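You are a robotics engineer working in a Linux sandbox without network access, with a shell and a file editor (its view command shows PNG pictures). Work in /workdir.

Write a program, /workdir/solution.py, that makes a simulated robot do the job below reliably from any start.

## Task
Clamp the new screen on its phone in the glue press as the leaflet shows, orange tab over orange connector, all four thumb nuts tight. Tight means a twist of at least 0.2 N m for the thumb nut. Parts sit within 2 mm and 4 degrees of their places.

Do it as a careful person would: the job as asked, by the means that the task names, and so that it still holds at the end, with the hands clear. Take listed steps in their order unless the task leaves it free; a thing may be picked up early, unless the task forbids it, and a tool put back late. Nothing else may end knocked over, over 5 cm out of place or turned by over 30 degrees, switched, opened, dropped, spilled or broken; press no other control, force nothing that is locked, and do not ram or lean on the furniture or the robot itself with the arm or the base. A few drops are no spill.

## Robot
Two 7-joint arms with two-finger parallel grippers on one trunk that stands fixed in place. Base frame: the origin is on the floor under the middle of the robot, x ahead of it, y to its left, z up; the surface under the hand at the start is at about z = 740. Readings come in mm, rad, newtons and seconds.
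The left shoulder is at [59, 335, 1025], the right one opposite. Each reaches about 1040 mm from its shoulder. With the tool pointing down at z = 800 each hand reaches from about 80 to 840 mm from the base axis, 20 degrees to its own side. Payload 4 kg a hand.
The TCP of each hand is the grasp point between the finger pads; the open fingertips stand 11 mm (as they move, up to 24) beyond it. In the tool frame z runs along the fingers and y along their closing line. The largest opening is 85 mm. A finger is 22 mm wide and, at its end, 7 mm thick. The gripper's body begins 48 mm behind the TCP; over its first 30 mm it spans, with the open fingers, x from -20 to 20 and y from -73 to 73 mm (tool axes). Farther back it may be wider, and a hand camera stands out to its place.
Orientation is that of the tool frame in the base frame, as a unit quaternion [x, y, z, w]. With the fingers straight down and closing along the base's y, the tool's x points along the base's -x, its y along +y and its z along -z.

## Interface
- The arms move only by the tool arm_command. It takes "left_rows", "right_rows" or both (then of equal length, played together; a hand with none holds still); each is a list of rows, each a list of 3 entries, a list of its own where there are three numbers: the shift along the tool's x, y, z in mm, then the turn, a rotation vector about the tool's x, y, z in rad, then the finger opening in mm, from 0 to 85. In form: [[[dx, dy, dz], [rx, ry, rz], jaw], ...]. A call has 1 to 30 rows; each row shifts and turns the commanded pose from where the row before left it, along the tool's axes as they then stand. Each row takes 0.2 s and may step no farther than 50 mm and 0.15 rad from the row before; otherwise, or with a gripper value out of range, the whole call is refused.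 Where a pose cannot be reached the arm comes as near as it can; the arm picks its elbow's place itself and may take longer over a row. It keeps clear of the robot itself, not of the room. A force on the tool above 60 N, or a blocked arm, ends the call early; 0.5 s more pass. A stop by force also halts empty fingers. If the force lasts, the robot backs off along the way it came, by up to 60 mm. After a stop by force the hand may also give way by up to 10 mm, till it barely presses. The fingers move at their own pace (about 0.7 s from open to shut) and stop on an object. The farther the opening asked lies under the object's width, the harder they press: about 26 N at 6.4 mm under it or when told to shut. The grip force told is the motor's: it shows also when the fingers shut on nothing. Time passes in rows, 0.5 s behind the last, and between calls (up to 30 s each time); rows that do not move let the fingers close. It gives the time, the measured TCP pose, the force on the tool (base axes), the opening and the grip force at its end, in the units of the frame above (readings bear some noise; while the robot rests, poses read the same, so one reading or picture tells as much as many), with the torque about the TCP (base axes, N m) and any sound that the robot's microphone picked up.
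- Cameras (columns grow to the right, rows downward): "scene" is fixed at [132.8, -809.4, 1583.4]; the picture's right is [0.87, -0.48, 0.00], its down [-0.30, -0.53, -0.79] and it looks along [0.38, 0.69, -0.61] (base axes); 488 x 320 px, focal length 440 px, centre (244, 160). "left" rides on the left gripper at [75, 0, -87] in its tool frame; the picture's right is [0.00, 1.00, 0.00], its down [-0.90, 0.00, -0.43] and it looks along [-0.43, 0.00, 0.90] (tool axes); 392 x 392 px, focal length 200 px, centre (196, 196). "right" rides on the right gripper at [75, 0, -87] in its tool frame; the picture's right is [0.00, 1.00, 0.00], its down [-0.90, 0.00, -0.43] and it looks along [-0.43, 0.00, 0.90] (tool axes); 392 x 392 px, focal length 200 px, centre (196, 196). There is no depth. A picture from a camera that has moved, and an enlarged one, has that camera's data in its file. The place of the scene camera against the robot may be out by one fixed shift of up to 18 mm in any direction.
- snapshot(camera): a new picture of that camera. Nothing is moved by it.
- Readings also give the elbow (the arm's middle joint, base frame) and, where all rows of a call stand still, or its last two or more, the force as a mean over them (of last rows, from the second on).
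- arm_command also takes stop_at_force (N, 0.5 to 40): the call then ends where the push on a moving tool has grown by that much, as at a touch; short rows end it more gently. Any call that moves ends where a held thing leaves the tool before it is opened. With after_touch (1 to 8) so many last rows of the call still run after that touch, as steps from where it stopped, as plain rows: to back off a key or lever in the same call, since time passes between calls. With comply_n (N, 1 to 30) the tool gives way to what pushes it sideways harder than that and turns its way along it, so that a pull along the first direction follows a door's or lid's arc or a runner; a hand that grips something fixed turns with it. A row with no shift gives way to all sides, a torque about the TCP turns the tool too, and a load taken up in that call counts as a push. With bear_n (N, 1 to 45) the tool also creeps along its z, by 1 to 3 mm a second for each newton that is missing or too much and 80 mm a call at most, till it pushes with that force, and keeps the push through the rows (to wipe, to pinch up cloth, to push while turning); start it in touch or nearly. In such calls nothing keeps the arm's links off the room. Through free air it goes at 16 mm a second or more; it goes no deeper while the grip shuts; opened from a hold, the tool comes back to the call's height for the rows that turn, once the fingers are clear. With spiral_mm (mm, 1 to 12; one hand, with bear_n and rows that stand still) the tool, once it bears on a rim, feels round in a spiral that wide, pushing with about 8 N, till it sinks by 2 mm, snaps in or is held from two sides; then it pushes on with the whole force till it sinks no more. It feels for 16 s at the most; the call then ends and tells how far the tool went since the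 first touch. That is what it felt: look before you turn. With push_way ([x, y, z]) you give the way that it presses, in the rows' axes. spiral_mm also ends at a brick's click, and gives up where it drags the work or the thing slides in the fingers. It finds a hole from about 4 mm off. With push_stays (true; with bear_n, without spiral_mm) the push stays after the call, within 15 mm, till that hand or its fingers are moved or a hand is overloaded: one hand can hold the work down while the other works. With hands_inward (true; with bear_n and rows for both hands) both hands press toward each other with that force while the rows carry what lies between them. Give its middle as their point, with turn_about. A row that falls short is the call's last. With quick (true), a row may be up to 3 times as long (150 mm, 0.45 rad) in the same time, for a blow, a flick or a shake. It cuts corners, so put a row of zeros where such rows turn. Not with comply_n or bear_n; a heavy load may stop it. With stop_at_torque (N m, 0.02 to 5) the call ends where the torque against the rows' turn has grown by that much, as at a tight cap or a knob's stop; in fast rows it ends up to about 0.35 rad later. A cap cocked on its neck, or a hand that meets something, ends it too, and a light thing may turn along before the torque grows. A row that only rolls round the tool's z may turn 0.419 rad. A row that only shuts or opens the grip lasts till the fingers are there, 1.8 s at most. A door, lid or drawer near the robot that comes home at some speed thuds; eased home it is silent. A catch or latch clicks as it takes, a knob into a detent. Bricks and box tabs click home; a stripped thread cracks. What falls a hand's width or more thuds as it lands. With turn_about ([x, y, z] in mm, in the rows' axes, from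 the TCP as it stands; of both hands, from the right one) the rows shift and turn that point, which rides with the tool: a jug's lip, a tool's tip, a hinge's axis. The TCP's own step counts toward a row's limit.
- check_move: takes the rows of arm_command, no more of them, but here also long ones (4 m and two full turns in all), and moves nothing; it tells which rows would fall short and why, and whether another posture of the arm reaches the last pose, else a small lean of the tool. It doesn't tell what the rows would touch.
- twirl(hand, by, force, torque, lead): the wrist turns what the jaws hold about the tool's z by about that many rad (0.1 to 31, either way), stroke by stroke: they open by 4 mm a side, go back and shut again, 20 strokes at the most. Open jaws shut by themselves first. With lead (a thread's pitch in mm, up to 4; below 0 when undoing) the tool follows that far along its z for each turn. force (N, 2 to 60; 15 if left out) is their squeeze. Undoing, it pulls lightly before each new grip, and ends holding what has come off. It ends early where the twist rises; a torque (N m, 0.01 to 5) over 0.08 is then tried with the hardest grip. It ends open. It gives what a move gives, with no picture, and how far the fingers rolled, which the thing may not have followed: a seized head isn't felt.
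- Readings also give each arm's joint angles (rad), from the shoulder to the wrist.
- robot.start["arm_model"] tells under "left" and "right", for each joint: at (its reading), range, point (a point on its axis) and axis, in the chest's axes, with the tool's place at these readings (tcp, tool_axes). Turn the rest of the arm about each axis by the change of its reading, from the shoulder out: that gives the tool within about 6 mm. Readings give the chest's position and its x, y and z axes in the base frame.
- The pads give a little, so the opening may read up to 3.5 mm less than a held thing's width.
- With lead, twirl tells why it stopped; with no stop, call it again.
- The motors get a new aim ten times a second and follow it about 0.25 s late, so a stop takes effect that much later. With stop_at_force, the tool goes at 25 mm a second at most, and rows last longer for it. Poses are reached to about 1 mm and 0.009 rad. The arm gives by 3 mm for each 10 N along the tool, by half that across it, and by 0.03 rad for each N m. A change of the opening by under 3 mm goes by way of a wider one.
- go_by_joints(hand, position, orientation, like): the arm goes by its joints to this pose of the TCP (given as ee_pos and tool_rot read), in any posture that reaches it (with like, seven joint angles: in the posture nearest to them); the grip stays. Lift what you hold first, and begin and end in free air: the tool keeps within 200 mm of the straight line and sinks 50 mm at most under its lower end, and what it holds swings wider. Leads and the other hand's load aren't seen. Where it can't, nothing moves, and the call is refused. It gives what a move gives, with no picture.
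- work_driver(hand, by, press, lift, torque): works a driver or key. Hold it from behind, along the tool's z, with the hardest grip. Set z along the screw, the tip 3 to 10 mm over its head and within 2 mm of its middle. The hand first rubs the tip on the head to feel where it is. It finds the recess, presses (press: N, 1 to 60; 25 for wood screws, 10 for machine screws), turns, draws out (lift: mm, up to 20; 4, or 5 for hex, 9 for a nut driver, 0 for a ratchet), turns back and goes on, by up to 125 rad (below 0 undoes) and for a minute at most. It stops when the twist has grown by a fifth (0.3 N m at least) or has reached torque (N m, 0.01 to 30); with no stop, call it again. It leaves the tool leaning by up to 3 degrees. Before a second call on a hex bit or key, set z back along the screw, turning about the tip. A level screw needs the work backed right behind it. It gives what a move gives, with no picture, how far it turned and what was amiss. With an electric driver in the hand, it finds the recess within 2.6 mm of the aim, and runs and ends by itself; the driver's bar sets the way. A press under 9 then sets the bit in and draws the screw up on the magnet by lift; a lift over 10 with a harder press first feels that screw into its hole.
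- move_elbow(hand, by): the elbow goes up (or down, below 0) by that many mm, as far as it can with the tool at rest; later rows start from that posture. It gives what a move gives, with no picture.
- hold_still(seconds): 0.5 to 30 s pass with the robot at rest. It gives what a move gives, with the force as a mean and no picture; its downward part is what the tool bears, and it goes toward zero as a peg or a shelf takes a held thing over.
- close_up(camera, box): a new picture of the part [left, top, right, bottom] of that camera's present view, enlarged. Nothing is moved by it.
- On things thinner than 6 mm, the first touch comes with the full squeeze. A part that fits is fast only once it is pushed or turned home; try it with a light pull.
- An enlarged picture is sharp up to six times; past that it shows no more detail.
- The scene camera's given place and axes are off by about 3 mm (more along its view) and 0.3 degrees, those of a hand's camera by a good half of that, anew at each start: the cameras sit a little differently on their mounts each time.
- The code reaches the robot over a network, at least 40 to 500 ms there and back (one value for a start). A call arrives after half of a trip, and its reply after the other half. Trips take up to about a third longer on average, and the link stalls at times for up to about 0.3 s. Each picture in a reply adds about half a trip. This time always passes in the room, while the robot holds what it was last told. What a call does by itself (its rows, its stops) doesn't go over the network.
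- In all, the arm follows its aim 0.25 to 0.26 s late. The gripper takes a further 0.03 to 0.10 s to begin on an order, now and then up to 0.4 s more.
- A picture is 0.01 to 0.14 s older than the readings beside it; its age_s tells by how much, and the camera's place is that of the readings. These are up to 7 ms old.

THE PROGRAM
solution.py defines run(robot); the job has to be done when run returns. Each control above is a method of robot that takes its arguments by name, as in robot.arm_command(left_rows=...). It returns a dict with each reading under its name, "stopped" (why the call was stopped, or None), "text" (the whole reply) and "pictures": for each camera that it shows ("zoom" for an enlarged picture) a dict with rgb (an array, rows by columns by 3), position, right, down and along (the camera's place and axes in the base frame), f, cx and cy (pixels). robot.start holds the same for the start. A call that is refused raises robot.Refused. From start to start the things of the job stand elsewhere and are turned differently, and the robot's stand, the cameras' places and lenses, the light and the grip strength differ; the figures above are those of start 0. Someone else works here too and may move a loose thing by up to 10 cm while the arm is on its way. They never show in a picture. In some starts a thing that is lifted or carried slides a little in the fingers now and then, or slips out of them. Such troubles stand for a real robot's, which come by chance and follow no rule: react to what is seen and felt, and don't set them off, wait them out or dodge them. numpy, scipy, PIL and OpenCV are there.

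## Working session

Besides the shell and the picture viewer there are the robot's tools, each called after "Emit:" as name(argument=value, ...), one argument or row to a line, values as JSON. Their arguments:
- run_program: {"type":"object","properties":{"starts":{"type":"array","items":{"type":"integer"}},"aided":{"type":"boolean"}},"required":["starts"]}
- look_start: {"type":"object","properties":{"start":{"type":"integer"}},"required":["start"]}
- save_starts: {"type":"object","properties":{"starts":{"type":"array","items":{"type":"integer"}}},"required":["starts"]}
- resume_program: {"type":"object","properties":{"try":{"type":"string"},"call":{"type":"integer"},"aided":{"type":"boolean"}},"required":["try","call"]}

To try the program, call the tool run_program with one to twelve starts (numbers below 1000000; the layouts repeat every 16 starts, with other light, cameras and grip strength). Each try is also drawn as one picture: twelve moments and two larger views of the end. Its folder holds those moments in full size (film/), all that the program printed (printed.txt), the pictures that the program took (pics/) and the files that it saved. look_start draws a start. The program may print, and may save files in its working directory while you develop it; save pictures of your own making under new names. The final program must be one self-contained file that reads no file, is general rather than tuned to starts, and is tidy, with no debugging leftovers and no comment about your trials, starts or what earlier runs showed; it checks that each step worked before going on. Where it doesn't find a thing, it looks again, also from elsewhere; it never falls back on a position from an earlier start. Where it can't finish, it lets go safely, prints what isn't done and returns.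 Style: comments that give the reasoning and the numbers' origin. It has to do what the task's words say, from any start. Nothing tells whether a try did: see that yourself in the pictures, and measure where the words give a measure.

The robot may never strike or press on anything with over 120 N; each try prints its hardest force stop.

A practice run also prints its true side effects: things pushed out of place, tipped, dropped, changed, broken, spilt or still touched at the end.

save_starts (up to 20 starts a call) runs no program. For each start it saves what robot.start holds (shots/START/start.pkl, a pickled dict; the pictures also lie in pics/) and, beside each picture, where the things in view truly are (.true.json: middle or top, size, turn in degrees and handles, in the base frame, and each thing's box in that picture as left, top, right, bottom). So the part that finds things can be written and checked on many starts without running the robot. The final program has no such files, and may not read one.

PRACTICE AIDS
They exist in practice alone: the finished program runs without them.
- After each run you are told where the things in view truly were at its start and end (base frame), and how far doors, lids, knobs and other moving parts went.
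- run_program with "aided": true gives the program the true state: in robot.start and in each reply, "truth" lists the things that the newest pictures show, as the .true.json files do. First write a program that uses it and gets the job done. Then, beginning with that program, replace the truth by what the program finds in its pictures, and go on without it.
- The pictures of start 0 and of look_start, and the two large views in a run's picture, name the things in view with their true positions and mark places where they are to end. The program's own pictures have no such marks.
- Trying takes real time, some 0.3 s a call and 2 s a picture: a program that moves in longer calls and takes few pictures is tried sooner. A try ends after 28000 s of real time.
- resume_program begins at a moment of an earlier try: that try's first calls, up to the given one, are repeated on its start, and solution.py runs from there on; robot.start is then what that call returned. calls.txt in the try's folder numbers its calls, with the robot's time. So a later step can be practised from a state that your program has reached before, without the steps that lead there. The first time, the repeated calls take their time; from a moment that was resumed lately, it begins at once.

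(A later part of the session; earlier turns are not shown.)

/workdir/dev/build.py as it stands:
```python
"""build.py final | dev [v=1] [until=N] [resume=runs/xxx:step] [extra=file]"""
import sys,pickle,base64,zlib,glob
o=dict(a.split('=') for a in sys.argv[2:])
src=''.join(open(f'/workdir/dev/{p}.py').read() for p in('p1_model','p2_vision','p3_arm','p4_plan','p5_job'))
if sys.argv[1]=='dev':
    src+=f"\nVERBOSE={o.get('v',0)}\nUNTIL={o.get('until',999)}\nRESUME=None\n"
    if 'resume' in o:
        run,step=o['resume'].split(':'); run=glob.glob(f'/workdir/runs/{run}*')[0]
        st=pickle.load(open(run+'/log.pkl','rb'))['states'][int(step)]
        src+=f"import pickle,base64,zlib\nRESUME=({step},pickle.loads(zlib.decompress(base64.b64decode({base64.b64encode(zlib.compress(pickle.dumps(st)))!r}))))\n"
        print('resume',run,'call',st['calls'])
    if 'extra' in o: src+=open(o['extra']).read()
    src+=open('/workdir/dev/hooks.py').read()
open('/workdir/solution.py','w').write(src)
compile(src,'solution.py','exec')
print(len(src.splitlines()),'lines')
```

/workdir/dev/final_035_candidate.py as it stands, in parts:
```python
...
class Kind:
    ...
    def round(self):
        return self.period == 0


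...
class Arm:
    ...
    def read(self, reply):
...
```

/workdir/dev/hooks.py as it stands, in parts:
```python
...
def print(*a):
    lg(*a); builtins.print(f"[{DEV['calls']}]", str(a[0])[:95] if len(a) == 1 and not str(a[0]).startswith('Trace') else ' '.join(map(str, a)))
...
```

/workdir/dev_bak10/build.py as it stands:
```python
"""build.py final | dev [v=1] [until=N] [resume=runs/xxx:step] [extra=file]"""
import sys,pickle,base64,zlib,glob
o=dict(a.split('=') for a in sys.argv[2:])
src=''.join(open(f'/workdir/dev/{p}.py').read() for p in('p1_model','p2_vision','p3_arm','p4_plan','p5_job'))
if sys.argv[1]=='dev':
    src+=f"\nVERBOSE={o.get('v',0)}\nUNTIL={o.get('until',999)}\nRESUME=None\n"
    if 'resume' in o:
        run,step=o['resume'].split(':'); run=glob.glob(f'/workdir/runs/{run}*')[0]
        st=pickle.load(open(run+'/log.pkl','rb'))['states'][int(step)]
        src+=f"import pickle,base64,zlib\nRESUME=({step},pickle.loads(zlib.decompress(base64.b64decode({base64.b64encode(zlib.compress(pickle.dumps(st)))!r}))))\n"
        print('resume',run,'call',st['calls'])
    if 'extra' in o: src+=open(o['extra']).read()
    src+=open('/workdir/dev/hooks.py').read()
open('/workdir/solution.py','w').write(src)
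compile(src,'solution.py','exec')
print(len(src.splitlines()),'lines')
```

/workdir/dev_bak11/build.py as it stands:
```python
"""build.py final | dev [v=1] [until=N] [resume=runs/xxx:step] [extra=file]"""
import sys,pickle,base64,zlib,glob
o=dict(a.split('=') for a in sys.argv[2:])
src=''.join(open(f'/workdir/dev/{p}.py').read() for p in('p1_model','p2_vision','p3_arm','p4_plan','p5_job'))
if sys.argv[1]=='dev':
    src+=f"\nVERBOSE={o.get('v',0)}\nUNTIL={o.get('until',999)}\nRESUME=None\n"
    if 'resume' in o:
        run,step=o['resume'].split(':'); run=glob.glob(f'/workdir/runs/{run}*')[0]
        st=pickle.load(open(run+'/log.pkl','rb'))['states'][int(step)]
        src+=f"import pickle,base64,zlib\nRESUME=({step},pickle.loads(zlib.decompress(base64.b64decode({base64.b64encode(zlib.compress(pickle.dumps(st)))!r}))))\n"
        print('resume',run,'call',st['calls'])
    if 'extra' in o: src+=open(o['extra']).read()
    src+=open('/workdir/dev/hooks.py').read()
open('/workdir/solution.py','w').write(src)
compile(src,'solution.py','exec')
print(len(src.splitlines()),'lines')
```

Emit:
run_program(
  starts=[147,152,154,156,142,143],
)

```text
start 147: the program ran to its end; ended at 1596 s after 906 calls; force stops 0; side effects: none; picture: runs/035_start147/film.png
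truly, at the start (base frame, mm): phone mould middle [698.0, 438.0, 750.0], turned -176.0 degrees; open phone middle [557.0, 364.0, 757.0], turned -95.0 degrees; replacement screen middle [467.0, 372.0, 754.0], turned -95.0 degrees; pressure pad middle [493.0, 178.0, 744.0], turned -132.0 degrees; press plate middle [723.0, -199.0, 756.0], turned -69.0 degrees; rubber buffer middle [531.0, -52.0, 745.0], turned -17.0 degrees; rubber buffer middle [697.0, 190.0, 745.0], turned -103.0 degrees; rubber buffer middle [437.0, -216.0, 745.0], turned 77.0 degrees; rubber buffer middle [614.0, -39.0, 745.0], turned -69.0 degrees; thumb nut middle [733.0, 77.0, 747.0], turned -4.0 degrees; thumb nut middle [701.0, -22.0, 747.0], turned -49.0 degrees; thumb nut middle [584.0, -121.0, 747.0], turned -145.0 degrees; thumb nut middle [538.0, -176.0, 747.0], turned -47.0 degrees; screen parts board middle [557.0, 364.0, 746.0], turned -95.0 degrees; loan phone middle [678.0, -425.0, 814.0], turned -90.0 degrees; loan phone middle [726.0, -425.0, 814.0], turned -90.0 degrees
truly, at the end (base frame, mm): phone mould middle [625.0, 100.0, 757.0], turned 90.0 degrees; open phone middle [625.0, 101.0, 762.0], turned -90.0 degrees; replacement screen middle [625.0, 101.0, 766.0], turned -90.0 degrees; pressure pad middle [624.0, 101.0, 772.0], turned -90.0 degrees; press plate middle [625.0, 99.0, 793.0], turned -90.0 degrees; rubber buffer middle [579.0, 144.0, 790.0], turned 25.0 degrees; rubber buffer middle [672.0, 144.0, 790.0], turned 4.0 degrees; thumb nut middle [578.0, 144.0, 802.0], turned -110.0 degrees; thumb nut middle [578.0, 56.0, 802.0], turned -163.0 degrees; thumb nut middle [672.0, 144.0, 802.0], turned -17.0 degrees; thumb nut middle [672.0, 56.0, 802.0], turned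 156.0 degrees; screen parts board middle [557.0, 364.0, 746.0], turned -95.0 degrees; loan phone middle [678.0, -425.0, 814.0], turned -90.0 degrees; loan phone middle [726.0, -425.0, 814.0], turned -90.0 degrees
[364] nuts: DROP [ 44 -45]
[410] nuts: DROP [-47  40]
[425]   push nut on [-33. -14.  33.] [33. 14.]
[465]   push thumb  [-24. -14.  29.] None
[465] nuts: the thumb nut cannot be gripped where it lies
[480]   push thumb  [-24. -14.  29.] None
[480] nuts: the thumb nut cannot be gripped where it lies
[498] nuts: a finger has met something beside the thumb nut
[517] nuts: a finger has met something beside the thumb nut
[906] The screen is clamped on its phone, with all four thumb nuts tight.
[906] END call 906 t 1596 real 2210

start 152: the program ran to its end; ended at 1875 s after 1109 calls; force stops 0; side effects: none; picture: runs/035_start152/film.png
truly, at the start (base frame, mm): phone mould middle [727.0, 323.0, 749.0], turned -14.0 degrees; open phone middle [552.0, 275.0, 757.0], turned -91.0 degrees; replacement screen middle [462.0, 276.0, 754.0], turned -91.0 degrees; pressure pad middle [532.0, -97.0, 744.0], turned -23.0 degrees; press plate middle [686.0, -182.0, 756.0], turned 96.0 degrees; rubber buffer middle [549.0, 77.0, 745.0], turned -99.0 degrees; rubber buffer middle [722.0, -35.0, 745.0], turned -161.0 degrees; rubber buffer middle [453.0, 41.0, 745.0], turned 132.0 degrees; rubber buffer middle [600.0, -288.0, 745.0], turned -109.0 degrees; thumb nut middle [478.0, -241.0, 747.0], turned -42.0 degrees; thumb nut middle [499.0, -174.0, 747.0], turned -104.0 degrees; thumb nut middle [653.0, -51.0, 747.0], turned -62.0 degrees; thumb nut middle [508.0, 24.0, 747.0], turned -41.0 degrees; screen parts board middle [552.0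, 275.0, 746.0], turned -91.0 degrees
truly, at the end (base frame, mm): phone mould middle [625.0, 50.0, 757.0], turned -90.0 degrees; open phone middle [625.0, 51.0, 762.0], turned -90.0 degrees; replacement screen middle [626.0, 50.0, 766.0], turned -90.0 degrees; pressure pad middle [626.0, 50.0, 772.0], turned -90.0 degrees; press plate middle [625.0, 49.0, 793.0], turned 90.0 degrees; rubber buffer middle [671.0, 94.0, 790.0], turned -125.0 degrees; rubber buffer middle [578.0, 94.0, 790.0], turned 90.0 degrees; rubber buffer middle [672.0, 6.0, 790.0], turned -3.0 degrees; thumb nut middle [578.0, 94.0, 802.0], turned -41.0 degrees; thumb nut middle [672.0, 6.0, 802.0], turned -24.0 degrees; thumb nut middle [578.0, 6.0, 802.0], turned -26.0 degrees; thumb nut middle [672.0, 94.0, 802.0], turned 37.0 degrees; screen parts board middle [552.0, 275.0, 746.0], turned -91.0 degrees
[87] screen: the left arm was stopped in row 2 (left hand): the held thing left the tool; the comman
[330] nuts: DROP [45 44]
[373] nuts: DROP [ 45 -44]
[411] nuts: the thumb nut is no longer where it was
[451] nuts: DROP [-48 -48]
[466]   turn over [  -1. -117.  -12.]
[498] nuts: the thumb nut is not in the fingers
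[513]   push nut on [  10. -187.  -12.] [ 26. -25.]
[1109] The screen is clamped on its phone, with all four thumb nuts tight.
[1109] END call 1109 t 1875 real 2752

start 154: the program ran to its end; ended at 1013 s after 637 calls; force stops 0; side effects: gp nut1 on the floor; picture: runs/035_start154/film.png
truly, at the start (base frame, mm): phone mould middle [737.0, 321.0, 751.0], turned 179.0 degrees; open phone middle [631.0, 283.0, 757.0], turned -91.0 degrees; replacement screen middle [541.0, 284.0, 754.0], turned -91.0 degrees; pressure pad middle [522.0, 108.0, 744.0], turned 77.0 degrees; press plate middle [695.0, -197.0, 756.0], turned 76.0 degrees; rubber buffer middle [557.0, -103.0, 745.0], turned 115.0 degrees; rubber buffer middle [584.0, -144.0, 745.0], turned 131.0 degrees; rubber buffer middle [439.0, -262.0, 745.0], turned 127.0 degrees; rubber buffer middle [429.0, -221.0, 745.0], turned -146.0 degrees; thumb nut middle [531.0, -242.0, 747.0], turned -13.0 degrees; thumb nut middle [494.0, -42.0, 747.0], turned -86.0 degrees; thumb nut middle [582.0, -284.0, 747.0], turned 73.0 degrees; thumb nut middle [684.0, -71.0, 747.0], turned 13.0 degrees; screen parts board middle [631.0, 283.0, 746.0], turned -91.0 degrees
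truly, at the end (base frame, mm): phone mould middle [625.0, 50.0, 757.0], turned 90.0 degrees; open phone middle [625.0, 50.0, 762.0], turned -90.0 degrees; replacement screen middle [625.0, 50.0, 766.0], turned -90.0 degrees; pressure pad middle [624.0, 49.0, 772.0], turned -90.0 degrees; press plate middle [624.0, 51.0, 793.0], turned 90.0 degrees; rubber buffer middle [672.0, 95.0, 790.0], turned 126.0 degrees; rubber buffer middle [578.0, 94.0, 790.0], turned 161.0 degrees; rubber buffer middle [673.0, 6.0, 790.0], turned 84.0 degrees; rubber buffer middle [578.0, 5.0, 790.0], turned -97.0 degrees; thumb nut middle [578.0, 94.0, 807.0], turned -85.0 degrees; thumb nut middle [499.0, 466.0, 7.0], turned 40.0 degrees; thumb nut middle [672.0, 6.0, 807.0], turned -52.0 degrees; thumb nut middle [672.0, 94.0, 807.0], turned -57.0 degrees; screen parts board middle [631.0, 283.0, 746.0], turned -91.0 degrees; loan phone middle [678.0, -475.0, 814.0], turned -90.0 degrees; loan phone middle [726.0, -475.0, 814.0], turned -90.0 degrees
[355] buffers: the rubber buffer has been moved
[457] nuts: DROP [45 43]
[531] nuts: DROP [-46  48]
[572] nuts: the thumb nut is no longer where it was
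[588] nuts: the thumb nut is no longer where it was
[599] nuts: no thumb nut is found
[610] nuts: no thumb nut is found
[626] nuts: the thumb nut is no longer where it was
[637] 
KeyError: 'given up'

[637] END call 637 t 1013 real 1354

start 156: the program ran to its end; ended at 1545 s after 843 calls; force stops 0; side effects: none; picture: runs/035_start156/film.png
truly, at the start (base frame, mm): phone mould middle [722.0, 374.0, 751.0], turned -138.0 degrees; open phone middle [626.0, 305.0, 757.0], turned -70.0 degrees; replacement screen middle [542.0, 273.0, 754.0], turned -70.0 degrees; pressure pad middle [745.0, -72.0, 744.0], turned 95.0 degrees; press plate middle [801.0, -253.0, 756.0], turned -11.0 degrees; rubber buffer middle [491.0, -75.0, 745.0], turned 0.0 degrees; rubber buffer middle [558.0, -72.0, 745.0], turned 58.0 degrees; rubber buffer middle [508.0, 28.0, 745.0], turned -29.0 degrees; rubber buffer middle [673.0, -90.0, 745.0], turned 47.0 degrees; thumb nut middle [590.0, -188.0, 747.0], turned -69.0 degrees; thumb nut middle [583.0, 50.0, 747.0], turned -111.0 degrees; thumb nut middle [771.0, 33.0, 747.0], turned -104.0 degrees; thumb nut middle [532.0, -120.0, 747.0], turned 98.0 degrees; screen parts board middle [626.0, 305.0, 746.0], turned -70.0 degrees; loan phone middle [728.0, -425.0, 814.0], turned -90.0 degrees; loan phone middle [776.0, -425.0, 814.0], turned -90.0 degrees
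truly, at the end (base frame, mm): phone mould middle [675.0, 100.0, 757.0], turned -90.0 degrees; open phone middle [675.0, 100.0, 762.0], turned -90.0 degrees; replacement screen middle [675.0, 100.0, 766.0], turned -90.0 degrees; pressure pad middle [675.0, 100.0, 772.0], turned 90.0 degrees; press plate middle [675.0, 100.0, 793.0], turned 90.0 degrees; rubber buffer middle [629.0, 56.0, 790.0], turned 34.0 degrees; rubber buffer middle [721.0, 144.0, 790.0], turned 90.0 degrees; rubber buffer middle [722.0, 55.0, 790.0], turned -40.0 degrees; rubber buffer middle [629.0, 144.0, 790.0], turned 56.0 degrees; thumb nut middle [628.0, 144.0, 802.0], turned 84.0 degrees; thumb nut middle [722.0, 144.0, 802.0], turned -52.0 degrees; thumb nut middle [722.0, 56.0, 802.0], turned -160.0 degrees; screen parts board middle [626.0, 305.0, 746.0], turned -70.0 degrees; loan phone middle [728.0, -425.0, 814.0], turned -90.0 degrees
[313] nuts: DROP [11 20]
[359] nuts: DROP [-145 -219]
[410] nuts: DROP [ -68 -121]
[425]   turn over [ -98. -130.  -12.]
[494] nuts: DROP [-47 -46]
[843] The screen is clamped on its phone, with all four thumb nuts tight.
[843] END call 843 t 1545 real 1943

start 142: the program ran to its end; ended at 1429 s after 781 calls; force stops 0; side effects: none; picture: runs/035_start142/film.png
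truly, at the start (base frame, mm): phone mould middle [746.0, 389.0, 749.0], turned 22.0 degrees; open phone middle [601.0, 308.0, 757.0], turned -83.0 degrees; replacement screen middle [511.0, 297.0, 754.0], turned -83.0 degrees; pressure pad middle [736.0, 53.0, 744.0], turned 87.0 degrees; press plate middle [680.0, -162.0, 756.0], turned 80.0 degrees; rubber buffer middle [480.0, -137.0, 745.0], turned -121.0 degrees; rubber buffer middle [433.0, 64.0, 745.0], turned -35.0 degrees; rubber buffer middle [440.0, -181.0, 745.0], turned 46.0 degrees; rubber buffer middle [438.0, -326.0, 745.0], turned -2.0 degrees; thumb nut middle [602.0, 170.0, 747.0], turned 134.0 degrees; thumb nut middle [494.0, 22.0, 747.0], turned -39.0 degrees; thumb nut middle [496.0, -78.0, 747.0], turned -37.0 degrees; thumb nut middle [603.0, -306.0, 747.0], turned 142.0 degrees; screen parts board middle [601.0, 308.0, 746.0], turned -83.0 degrees
truly, at the end (base frame, mm): phone mould middle [625.0, 50.0, 757.0], turned -90.0 degrees; open phone middle [625.0, 50.0, 762.0], turned -90.0 degrees; replacement screen middle [625.0, 50.0, 766.0], turned -90.0 degrees; pressure pad middle [625.0, 50.0, 772.0], turned 90.0 degrees; press plate middle [624.0, 50.0, 793.0], turned 90.0 degrees; rubber buffer middle [672.0, 94.0, 790.0], turned -85.0 degrees; rubber buffer middle [577.0, 95.0, 790.0], turned -90.0 degrees; thumb nut middle [672.0, 94.0, 802.0], turned 58.0 degrees; thumb nut middle [578.0, 94.0, 802.0], turned -11.0 degrees; thumb nut middle [672.0, 6.0, 802.0], turned 13.0 degrees; screen parts board middle [601.0, 308.0, 746.0], turned -83.0 degrees; loan phone middle [678.0, -475.0, 814.0], turned -90.0 degrees; loan phone middle [726.0, -475.0, 814.0], turned -90.0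 degrees
[267] nuts: DROP [-23 122]
[312] nuts: DROP [-24 -77]
[360] nuts: DROP [-132  -27]
[415] nuts: DROP [-47 -45]
[781] The screen is clamped on its phone, with all four thumb nuts tight.
[781] END call 781 t 1429 real 1906

start 143: the program ran to its end; ended at 1509 s after 875 calls; force stops 0; side effects: none; picture: runs/035_start143/film.png
truly, at the start (base frame, mm): phone mould middle [764.0, 362.0, 751.0], turned 113.0 degrees; open phone middle [635.0, 360.0, 757.0], turned -87.0 degrees; replacement screen middle [545.0, 355.0, 754.0], turned -87.0 degrees; pressure pad middle [531.0, 52.0, 744.0], turned -106.0 degrees; press plate middle [749.0, -123.0, 756.0], turned -75.0 degrees; rubber buffer middle [816.0, 56.0, 745.0], turned 11.0 degrees; rubber buffer middle [520.0, 198.0, 745.0], turned 12.0 degrees; rubber buffer middle [624.0, -31.0, 745.0], turned 93.0 degrees; rubber buffer middle [488.0, -152.0, 745.0], turned 151.0 degrees; thumb nut middle [469.0, 194.0, 747.0], turned 115.0 degrees; thumb nut middle [683.0, -252.0, 747.0], turned -162.0 degrees; thumb nut middle [616.0, -74.0, 747.0], turned 72.0 degrees; thumb nut middle [592.0, -243.0, 747.0], turned -128.0 degrees; screen parts board middle [635.0, 360.0, 746.0], turned -87.0 degrees
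truly, at the end (base frame, mm): phone mould middle [675.0, 100.0, 757.0], turned 90.0 degrees; open phone middle [675.0, 100.0, 762.0], turned -90.0 degrees; replacement screen middle [674.0, 100.0, 766.0], turned -90.0 degrees; pressure pad middle [675.0, 100.0, 772.0], turned -90.0 degrees; press plate middle [676.0, 99.0, 793.0], turned -90.0 degrees; rubber buffer middle [722.0, 144.0, 790.0], turned 25.0 degrees; rubber buffer middle [721.0, 56.0, 790.0], turned 99.0 degrees; thumb nut middle [722.0, 56.0, 802.0], turned -161.0 degrees; thumb nut middle [628.0, 144.0, 802.0], turned 163.0 degrees; thumb nut middle [722.0, 144.0, 802.0], turned 164.0 degrees; thumb nut middle [628.0, 56.0, 802.0], turned 15.0 degrees; screen parts board middle [635.0, 360.0, 746.0], turned -87.0 degrees; loan phone middle [728.0, -425.0, 814.0], turned -90.0 degrees
[296] nuts: DROP [44 41]
[311]   turn over [-88.  76. -12.]
[315] nuts: the nut on its head has been moved
[327]   turn over [-133.   10.  -12.]
[402] nuts: DROP [-163 -173]
[417]   push nut on [-123. -255.  -12.] [-33. -14.]
[464] nuts: DROP [-41  -5]
[509] nuts: DROP [ -56 -129]
[524]   push nut on [-125. -195.  -12.] [-25. -25.]
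[875] The screen is clamped on its phone, with all four thumb nuts tight.
[875] END call 875 t 1509 real 1927
```

```bash
cd /workdir; python3 dev/build.py final; for s in 147 152 156 142 143; do echo start $s; grep -E "^== (15|19|2[0-9])" runs/035_start$s/log.txt | awk '{printf "%s:%s ", $2, $(NF-6)}'; echo; done; cat dev/lg.py; grep -n "^==" runs/035_start152/log.txt | tail -12
```

```text
2200 lines
start 147
15:550 19:767 20:779 21:805 22:823 23:836 24:862 25:875 26:889 
start 152
15:545 19:730 20:751 21:837 22:859 23:897 24:965 25:1045 26:1056 
start 156
15:528 19:703 20:728 21:753 22:770 23:791 24:806 25:814 26:825 
start 142
15:448 19:634 20:662 21:679 22:702 23:721 24:735 25:747 26:759 
start 143
15:562 19:744 20:760 21:785 22:796 23:811 24:830 25:843 26:858 
"""lg.py run from_call to_call [width]: compact log; runs of settle moves are folded"""
import sys,re,glob
f=glob.glob(f'/workdir/runs/{sys.argv[1]}*/log.txt')[0]; a,b=int(sys.argv[2]),int(sys.argv[3]); w=int(sys.argv[4]) if len(sys.argv)>4 else 125
cur=0; n=0; last=''
for l in open(f):
    m=re.match(r'\s+#(\d+)',l)
    if m: cur=int(m[1])
    if not a<=cur<=b: continue
    l=l.strip().replace('arm_co ','').replace(' {}','')
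    l=re.sub(r"\{'stop_at_force': ([0-9.]+)\}",lambda m:'f'+m[1][:4],l); l=re.sub(r" el\[[^]]*\] q7 [-0-9.]+",'',l); l=re.sub(r"'push_way': \[[^]]*\]",'',l)
    l=l.replace('stopped in row','ROW'); l=re.sub(r"\((left|right) hand\): the force on the tool changed.*",'',l); l=re.sub(r' t[0-9.]+ ',' ',l,count=1)
    if 'T' not in sys.argv[5:]: l=re.sub(r" T\[[^]]*\]",'',l)
    l=re.sub(' +',' ',l)
    if re.search(r' n1 f3 p',l): n+=1; last=l; continue
    if n: print(f'(settle x{n})',last[:w]); n=0
    print(l[:w])
3088:== 15 run the nuts down call 545 t 1055 real 1486 cpu 307
3135:== 16 run the nuts down call 591 t 1171 real 1629 cpu 307
3179:== 17 run the nuts down call 634 t 1283 real 1772 cpu 308
3227:== 18 run the nuts down call 681 t 1386 real 1903 cpu 308
3277:== 19 tighten the nuts call 730 t 1500 real 2052 cpu 309
3299:== 20 tighten the nuts call 751 t 1522 real 2093 cpu 309
3386:== 21 tighten the nuts call 837 t 1601 real 2247 cpu 309
3409:== 22 tighten the nuts call 859 t 1625 real 2291 cpu 309
3448:== 23 check the nuts call 897 t 1665 real 2362 cpu 310
3517:== 24 check the nuts call 965 t 1731 real 2486 cpu 310
3598:== 25 check the nuts call 1045 t 1808 real 2640 cpu 310
3610:== 26 check the nuts call 1056 t 1824 real 2661 cpu 311
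```

View /workdir/runs/035_start154/film.png

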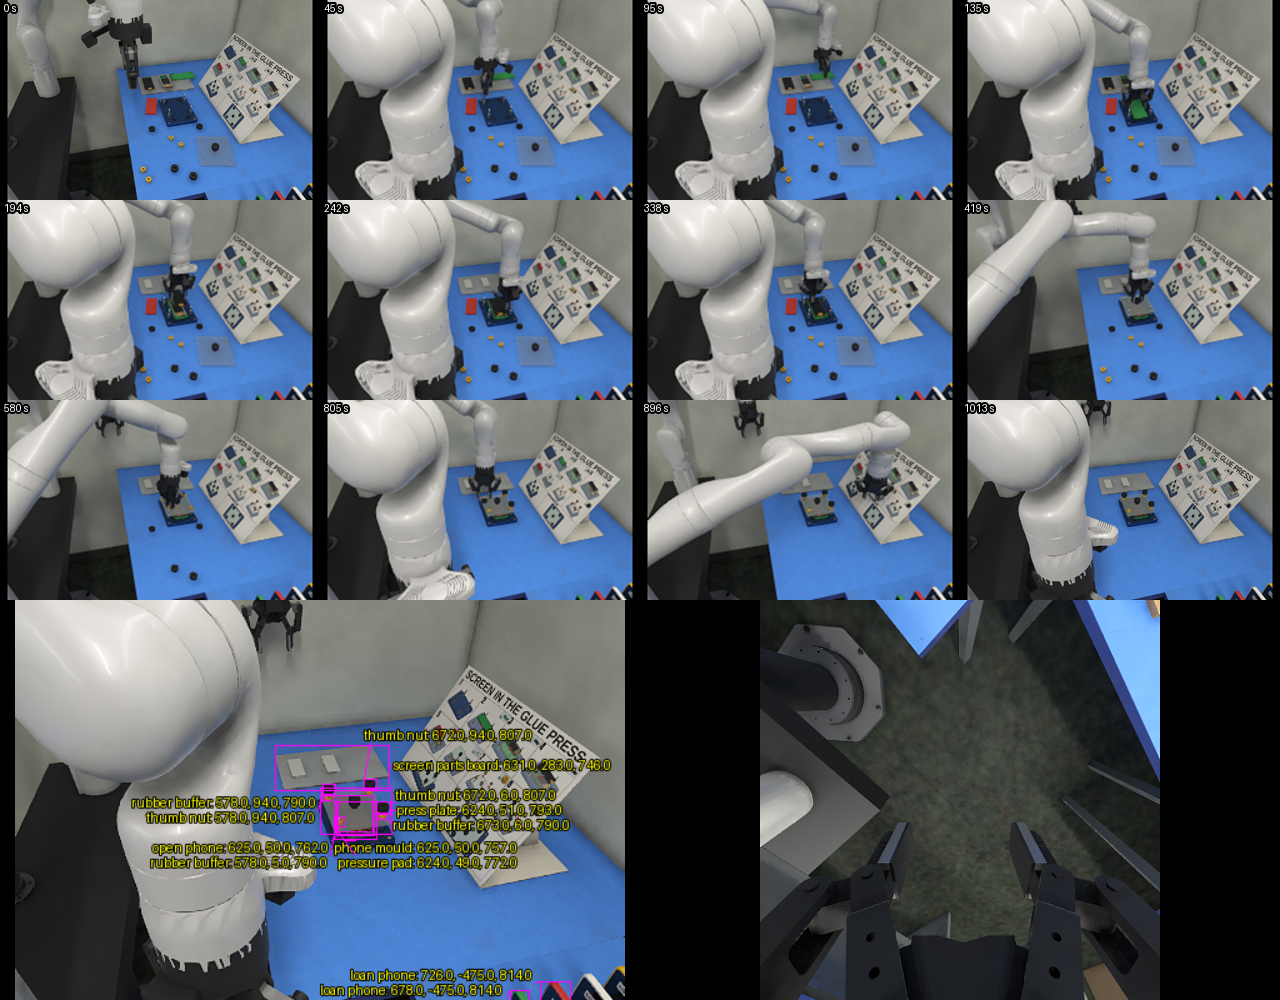

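```bash
cd /workdir; cat > dev/tq.py <<'EOF'
import sys,re,glob
import numpy as np
for run in sys.argv[1:]:
    f=glob.glob(f'/workdir/runs/{run}*/log.txt')[0]; on=False; line=[]
    print('RUN',run)
    for l in open(f):
        if l.startswith('=='):
            if line: print('   ',' '.join(line)); line=[]
            on=int(l.split()[1])>=19
            if on: print(l.strip()[:30])
            continue
        m=re.match(r'\s+#(\d+) \S+ arm_co (\w) n(\d+) \{\} p\[([^]]*)\] w(\S+) g(\S+) F\[([^]]*)\] T\[([^]]*)\]',l)
        if on and m:
            g=float(m[6]); T=np.array(m[8].split(),float)
            if g>5:
                if not line: line.append(f'{m[2]} g{g:.0f} w{m[5]}:')
                line.append(f'{T[2]*100:.0f}')
                w=m[5]
            elif line: print('   ',' '.join(line),'w',w); line=[]
EOF
python3 dev/tq.py 035_start152 035_start147
```

```text
RUN 035_start152
== 19 tighten the nuts call 73
    l g20 w25.5: -3 13 13 15 14 12 8 9 10 1 -8 22 25 31 27 42 w 24.6
== 20 tighten the nuts call 75
    l g20 w24.3: 3 13 8 11 14 19 26 29 20 24 20 17 10 14 2 3 -2 18 31 37 18 31 25 w 25.2
    l g20 w25.8: -9 14 18 6 5 7 0 10 26 19 26 29 20 13 17 5 10 4 1 16 35 26 24 w 25.0
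    l g20 w25.7: -3 20 19 4 10 3 4 -5 20 37 24 18 16 24 16 17 4 6 0 -10 30 29 21 w 24.6
== 21 tighten the nuts call 83
    l g20 w25.1: 2 13 5 16 13 16 17 2 6 7 -3 17 25 32 27 43 w 24.2
== 22 tighten the nuts call 85
    l g20 w25.6: -1 9 5 5 3 -4 15 17 19 25 31 26 23 25 12 20 21 16 12 12 3 5 4 w 24.7
    l g20 w24.5: -12 29 32 31 w 24.7
== 23 check the nuts call 897 
    l g19 w25.1: -1 3 -1 14 35 23 16 25 18 11 14 7 5 3 -2 19 27 22 14 25 19 18 11 w 25.6
    l g20 w25.9: -3 8 0 12 30 32 23 26 20 17 16 16 12 1 2 13 34 34 25 21 8 16 10 w 25.9
    l g20 w25.6: 1 6 6 -5 16 41 28 26 w 25.1
== 24 check the nuts call 965 
    l g20 w25.6: 12 20 22 15 10 7 2 4 6 37 30 21 28 15 14 18 12 2 0 -5 14 27 29 w 24.5
    l g20 w25.1: 12 18 16 20 14 10 8 -3 -6 22 33 25 23 15 23 10 14 4 4 -4 5 27 32 w 24.4
    l g20 w25.0: 16 30 25 20 14 11 8 1 -3 13 31 24 26 23 18 15 16 7 3 3 -6 20 27 w 24.3
== 25 check the nuts call 1045
    l g19 w25.1: -7 2 -4 29 38 39 w 25.0
== 26 check the nuts call 1056
    l g20 w24.5: -6 21 28 26 30 22 25 17 11 16 5 2 -8 21 32 25 25 23 17 16 14 2 3 w 25.5
    l g20 w24.9: -8 6 26 26 26 20 25 20 11 7 6 4 1 15 33 28 28 w 25.2
RUN 035_start147
== 19 tighten the nuts call 76
    l g34 w25.0: 4 20 18 20 23 35 40 w 25.0
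== 20 tighten the nuts call 77
    l g33 w25.5: 3 8 17 11 20 30 22 21 18 13 10 -1 -9 23 31 28 35 w 24.0
== 21 tighten the nuts call 80
    l g34 w24.0: -3 14 25 26 33 33 w 24.0
== 22 tighten the nuts call 82
    l g33 w25.2: 6 13 7 12 24 24 30 38 w 25.2
== 23 check the nuts call 836 
    l g34 w25.7: -3 9 5 -6 21 47 51 w 23.9
== 24 check the nuts call 862 
    l g34 w25.5: -2 8 2 -11 27 33 43 w 23.9
== 25 check the nuts call 875 
    l g34 w25.5: 1 11 1 -2 11 31 45 w 23.9
== 26 check the nuts call 889 
    l g34 w25.7: -5 12 -4 -5 22 41 36 w 23.9
```

```bash
cd /workdir; python3 - <<'EOF'
import glob,re
import numpy as np
res={}
for f in sorted(glob.glob('runs/*/log.txt')):
    s=f.split('/')[1].split('start')[1]
    gs=[float(m) for m in re.findall(r' g([0-9.]+) F',open(f).read())]
    gs=[g for g in gs if g>15]
    if len(gs)>10: res[s]=round(float(np.percentile(gs,80)),1)
print(len(res),sorted(res.values()))
EOF
python3 dev/lg.py 035_start152 466 500 150
```

```text
54 [19.7, 20.0, 20.3, 20.4, 20.7, 21.1, 21.7, 22.6, 22.7, 23.5, 23.6, 24.3, 24.4, 24.7, 24.7, 25.2, 25.4, 25.4, 25.6, 26.4, 26.6, 26.6, 27.1, 27.4, 27.6, 27.7, 28.1, 28.1, 28.4, 29.5, 31.4, 31.5, 32.7, 33.4, 34.3, 34.6, 34.9, 35.7, 36.0, 36.5, 37.5, 38.2, 38.3, 39.4, 39.5, 39.9, 40.0, 40.1, 40.2, 40.2, 40.4, 40.5, 41.6, 44.0]
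#467 r n2 p[624.5 -67.5 874.2] w36.4 g0.1 F[ 0.3 -0.1 0.1]
fit nut on its head v[468] [624.33 -67.51 739.71] yaw -89.79 tilt [0. 0.] share 0.83 moved [ 0.23 0.4 -0. ]
fit nut on its head v[468] [624.08 -67.88 738.72] yaw -89.78 tilt [0.54 0.26] share 0.85 moved [ 0.61 0.15 -0.98]
plan nut on its head [624.33 -67.51] right cost -0.47 lean 0 hold [ 0. 0. 25.31] rolls 3.76 3.14
#469 r n19 f6.0 p[623.7 -67.7 783.1] w36.4 g0.0 F[-0.4 -0.3 0.8]
fit nut on its head v[468, 470] [624.13 -67.56 739.71] yaw -89.79 tilt [0. 0.] share 0.69 moved [ 0.05 -0.2 0. ]
fit nut on its head v[468, 470] [624. -67.63 739.87] yaw -89.77 tilt [1.51 1.38] share 0.70 moved [ 0.12 -0.32 0.17]
fit nut on its head v[470] [623.98 -67.62 739.75] yaw -89.79 tilt [ 0.03 -0.01] share 0.56 moved [ 0.06 -0.15 0.04]
#471 r n7 f4 p[623.4 -68.1 764.9] w36.4 g0.1 F[-0.8 -0.5 0.7]
(settle x1) #472 r n1 f3 p[624.5 -67.5 764.6] w36.4 g0.0 F[ 0.4 -0.1 -0.5]
#473 r n1 p[624.5 -67.6 764.4] w23.9 g18.8 F[-0.4 0. 0.1]
#474 r n2 p[623.9 -66.9 852. ] w23.9 g18.4 F[ 0.7 0.4 -0.2]
#475 r n6 p[ 570.4 -199.8 853.3] w23.9 g18.4 F[-0.8 1.6 0.5]
#476 r n18 f6.0 p[ 569.5 -200. 766. ] w23.9 g18.7 F[-0.2 0.2 0.5]
fit nut on its head v[477] [ 569.47 -199.72 741.99] yaw -135.71 tilt [1.02 0.07] share 0.84 moved [-0.16 0.11 0.55]
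#478 r n1 f6.0 p[ 568.8 -200.2 765.1] w23.9 g18.7 F[ 0.1 0.3 -0.1]
(settle x1) #479 r n1 f3 p[ 569.8 -199.9 765.2] w23.9 g18.2 F[-0.3 0.8 -0.1]
#480 r n4 f3.0 p[ 569.7 -200.1 764.3] w23.9 g18.7 F[-0.4 0.5 -0.4] ROW 4 
#481 r n1 p[ 569.7 -200.1 764.4] w34.3 g0.0 F[-1.6 0.2 -0.5]
#482 r n1 p[ 568.5 -199.9 786.5] w34.3 g0.1 F[-0.3 -0.5 -1. ]
fit nut on its head v[483] [ 569.74 -199.5 739.7 ] yaw -135.70 tilt [0.19 0.31] share 0.92 moved [-0.16 -0.54 -0.01]
#484 r n2 p[ 568.9 -199.3 874.6] w36.1 g0.1 F[ 0. -0.4 -0.4]
#485 r n10 p[ 560.3 -189.5 874.1] w36.1 g0.0 F[-0.5 -0.2 0.8]
#486 move_e r n0 {'hand': 'right', 'by': 136.41406719584143} p[ 560.2 -189.5 874.2] w36.1 g0.0 F[-0.7 0.3 0.4]
#487 r n2 p[ 557.9 -188.4 794.6] w36.1 g0.2 F[-0.1 0.1 -0.1]
#488 r n11 f4 p[ 559.6 -189.9 764.1] w36.1 g0.0 F[ 0.2 0.8 -0.9]
#489 r n1 p[ 560.1 -189.7 764.6] w25.5 g19.8 F[-0.1 0.5 3.6]
#490 r n1 p[ 559.5 -190.1 794.3] w25.5 g19.7 F[ 0.4 -0.2 -0.8]
#491 r n11 p[ 583.9 -213.3 798.1] w23.0 g1.5 F[-0.9 0.2 1.1]
#492 r n6 f6.0 p[ 584.2 -213.1 791.3] w16.7 g0.1 F[-0.8 -0.1 -0.5] ROW 3 (right hand): the held thing left the tool; the commanded pose is now the mea
#493 r n1 p[ 584. -213.1 790.9] w35.8 g0.0 F[ 0.8 0.6 -0.5]
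#494 r n1 p[ 583.5 -213.2 821.6] w35.8 g0.0 F[-0.3 1. -0.5]
#495 r n11 p[ 556.5 -186.4 793.6] w35.8 g0.1 F[ 0. 0.6 -0.1]
#496 r n10 f4 p[ 557.7 -186.7 764.8] w35.8 g0.1 F[ 1.3 -0.6 0.5]
#497 r n1 p[ 557.7 -186.6 765. ] w16.8 g0.1 F[-0.4 0.4 -0.1]
#498 r n1 p[ 556.5 -187.4 794.9] w16.8 g0.0 F[-0.6 -0.1 -0.3]
TROUBLE the thumb nut is not in the fingers call 498
nuts: the thumb nut is not in the fingers
#499 r n1 p[ 556.5 -186.4 795.3] w24.7 g0.1 F[-0.4 0.1 -1.8]
#500 r n2 p[ 556.9 -186.6 873.8] w60.1 g0.0 F[-0.2 -0.3 -0.5]
```

```bash
cd /workdir; cat dev/off.py; grep -h "fit nut on its head" runs/035_*/log.txt | awk '{print $6, $7, $(NF-4), $(NF-5), $(NF-6)}' | head -0; for s in 143 152 156; do echo $s; grep -E "fit nut on its head|turn over|TROUBLE" runs/035_start$s/log.txt | sed -e 's/yaw.*share/share/' -e 's/moved.*//' -e 's/fit nut on its head//' | awk '/turn over/{p=14} p>0{print; p--}'; done
```

```text
# offline access to a run's views and states
import sys,pickle,time,glob; sys.path.insert(0,'/workdir'); sys.path.insert(0,'/workdir/dev')
exec(''.join(open(f'/workdir/dev/{p}.py').read() for p in('p1_model','p2_vision','p3_arm','p4_plan','p5_job')))
from PIL import Image
from mont import mont
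np.set_printoptions(precision=2,suppress=True,linewidth=170)
KINDS={k.name:k for k in (PRESS,BOARD,NUT_ON_HEAD,*ON_SIDE.values(),*NEEDED)}
def show(p): return f'{p[:3,3]} yaw {np.degrees(yaw_of(p)):.2f} tilt {np.degrees(p[:2,2])}'
class Run:
    def __init__(s,name):
        s.dir=glob.glob(f'/workdir/runs/{name}*')[0]; s.d=pickle.load(open(s.dir+'/log.pkl','rb')); s.log=s.d['log']; s.states=s.d['states']
        s.cams={}
        for h,c in s.d['cams'].items():
            s.cams[h]=Camera.__new__(Camera); vars(s.cams[h]).update(c)
    def view(s,n):
        d=s.d['views'][n]; v=View.__new__(View); v.camera=s.cams[d['hand']]; v.opening=d['opening']; v.rgb=d['rgb'].astype(np.float32)/np.float32(d['level'])
        v.focus=d['focus']; v.centre=d['centre']; v.stated_tool=d['stated']; v.n=n
        v.hidden=np.unpackbits(d['hidden'])[:v.rgb.shape[0]*v.rgb.shape[1]].reshape(v.rgb.shape[:2]); return v
    def bench(s,i):
        st=s.states[i]; b=Bench(); up=lambda p:p and Part(KINDS[p[0]],p[1])
        b.table=st['table']; b.press=up(st['press']); b.board=up(st['board']); b.loose=[up(p) for p in st['loose']]; b.placed=[up(p) for p in st['placed']]
        big=lambda m:None if m is None else np.kron(m,np.ones((2,2)))
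        b.room,b.bare=big(st['room']),big(st['bare']); return b
    def last_fit(s,n): return [l for l in s.log if l['views'][-1]==n][-1]
def overlay(view,kind=None,pose=None,k=1,gamma=.8):
    im=(255*np.clip(view.rgb*view.camera.level/255,0,1)**gamma).astype(np.uint8)
    im[view.hidden>0]=(im[view.hidden>0]*.8+[40,0,40]).astype(np.uint8)
    im=cv2.resize(im,None,fx=k,fy=k,interpolation=cv2.INTER_CUBIC)
    for e in (kind.edges if kind else []):
        s=sight(e,view,pose,.9)
        for u,m in zip(s.pixels,s.misses(pose)): cv2.circle(im,tuple(int(x) for x in np.round((u+.5)*k-.5)),1,(0,255,0) if abs(m)<.25 else (255,0,0),-1)
    cv2.putText(im,str(view.n),(4,14),0,.5,(255,255,0),1)
    return Image.fromarray(im)
def sheet(run,ns,cols=3,k=1,out='/workdir/pics/m1.png'):
    ims=[]
    for n in ns:
        l=run.last_fit(n); ims.append(overlay(run.view(n),KINDS[l['kind']],l['pose'],k))
    mont(ims,out,cols,1)
if __name__=='__main__' and len(sys.argv)>3 and sys.argv[1]=='sheet':
    sheet(Run(sys.argv[2]),[int(a) for a in sys.argv[5:]],int(sys.argv[3]),float(sys.argv[4]))
143
  turn over [-88.  76. -12.]
    v[313] [587.8  175.65 739.74] share 0.93 
    v[313, 315] [587.79 175.64 739.74] share 0.46 
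    v[313, 315] [588.12 175.43 740.9 ] share 0.46 
    v[315] [587.79 175.64 739.74] share 0.00 
  TROUBLE the nut on its head has been 
    v[326, 323, 322] [542.57 110.52 739.74] share 0.74 
    v[326, 323, 322] [542.57 110.54 739.74] share 0.74 
    v[326, 323, 322] [542.57 110.55 739.74] share 0.74 
  turn over [-133.   10.  -12.]
    v[330] [543.51 110.76 739.74] share 0.85 
    v[330] [543.49 111.2  742.24] share 0.92 
    v[330, 332] [543.33 110.83 739.74] share 0.59 
    v[330, 332] [543.03 109.98 738.32] share 0.66 
    v[332] [542.82 111.14 739.69] share 0.59 
    v[341] [509.98 -69.52 744.08] share 0.87 
    v[349] [510.26 -70.75 740.4 ] share 0.90 
    v[374] [614.54 -74.23 739.74] share 0.40 
    v[374] [616.35 -74.3  744.09] share 0.48 
    v[396] [508.8  -70.88 739.74] share 0.42 
    v[396] [510.46 -71.1  743.93] share 0.48 
  TROUBLE DROP [-163 -173] call 402
    v[434] [ 527.95 -165.69  739.74] share 0.46 
152
  turn over [  -1. -117.  -12.]
    v[468] [624.33 -67.51 739.71] share 0.83 
    v[468] [624.08 -67.88 738.72] share 0.85 
    v[468, 470] [624.13 -67.56 739.71] share 0.69 
    v[468, 470] [624.   -67.63 739.87] share 0.70 
    v[470] [623.98 -67.62 739.75] share 0.56 
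    v[477] [ 569.47 -199.72  741.99] share 0.84 
    v[483] [ 569.74 -199.5   739.7 ] share 0.92 
  TROUBLE the thumb nut is not in the fingers call 498
    v[531] [ 650.64 -154.93  739.71] share 0.40 
    v[531] [ 651.48 -153.2   744.46] share 0.49 
156
  turn over [ -98. -130.  -12.]
    v[428] [577.01 -30.12 739.74] share 0.85 
    v[428] [577.04 -29.95 741.24] share 0.90 
    v[428, 430] [577.15 -30.03 739.74] share 0.68 
    v[428, 430] [577.41 -30.36 739.3 ] share 0.67 
    v[430] [577.52 -29.88 739.73] share 0.58 
    v[441] [ 610.3  -120.43  742.77] share 0.84 
    v[446] [ 609.67 -119.79  739.45] share 0.91 
    v[470] [ 609.23 -121.29  739.74] share 0.40 
    v[470] [ 609.9  -119.65  744.3 ] share 0.49 
    v[488] [770.    33.42 739.74] share 0.41 
    v[488] [770.99  32.64 743.92] share 0.48 
  TROUBLE DROP [-47 -46] call 494
    v[509] [685.26  47.64 785.21] share 0.32 
```

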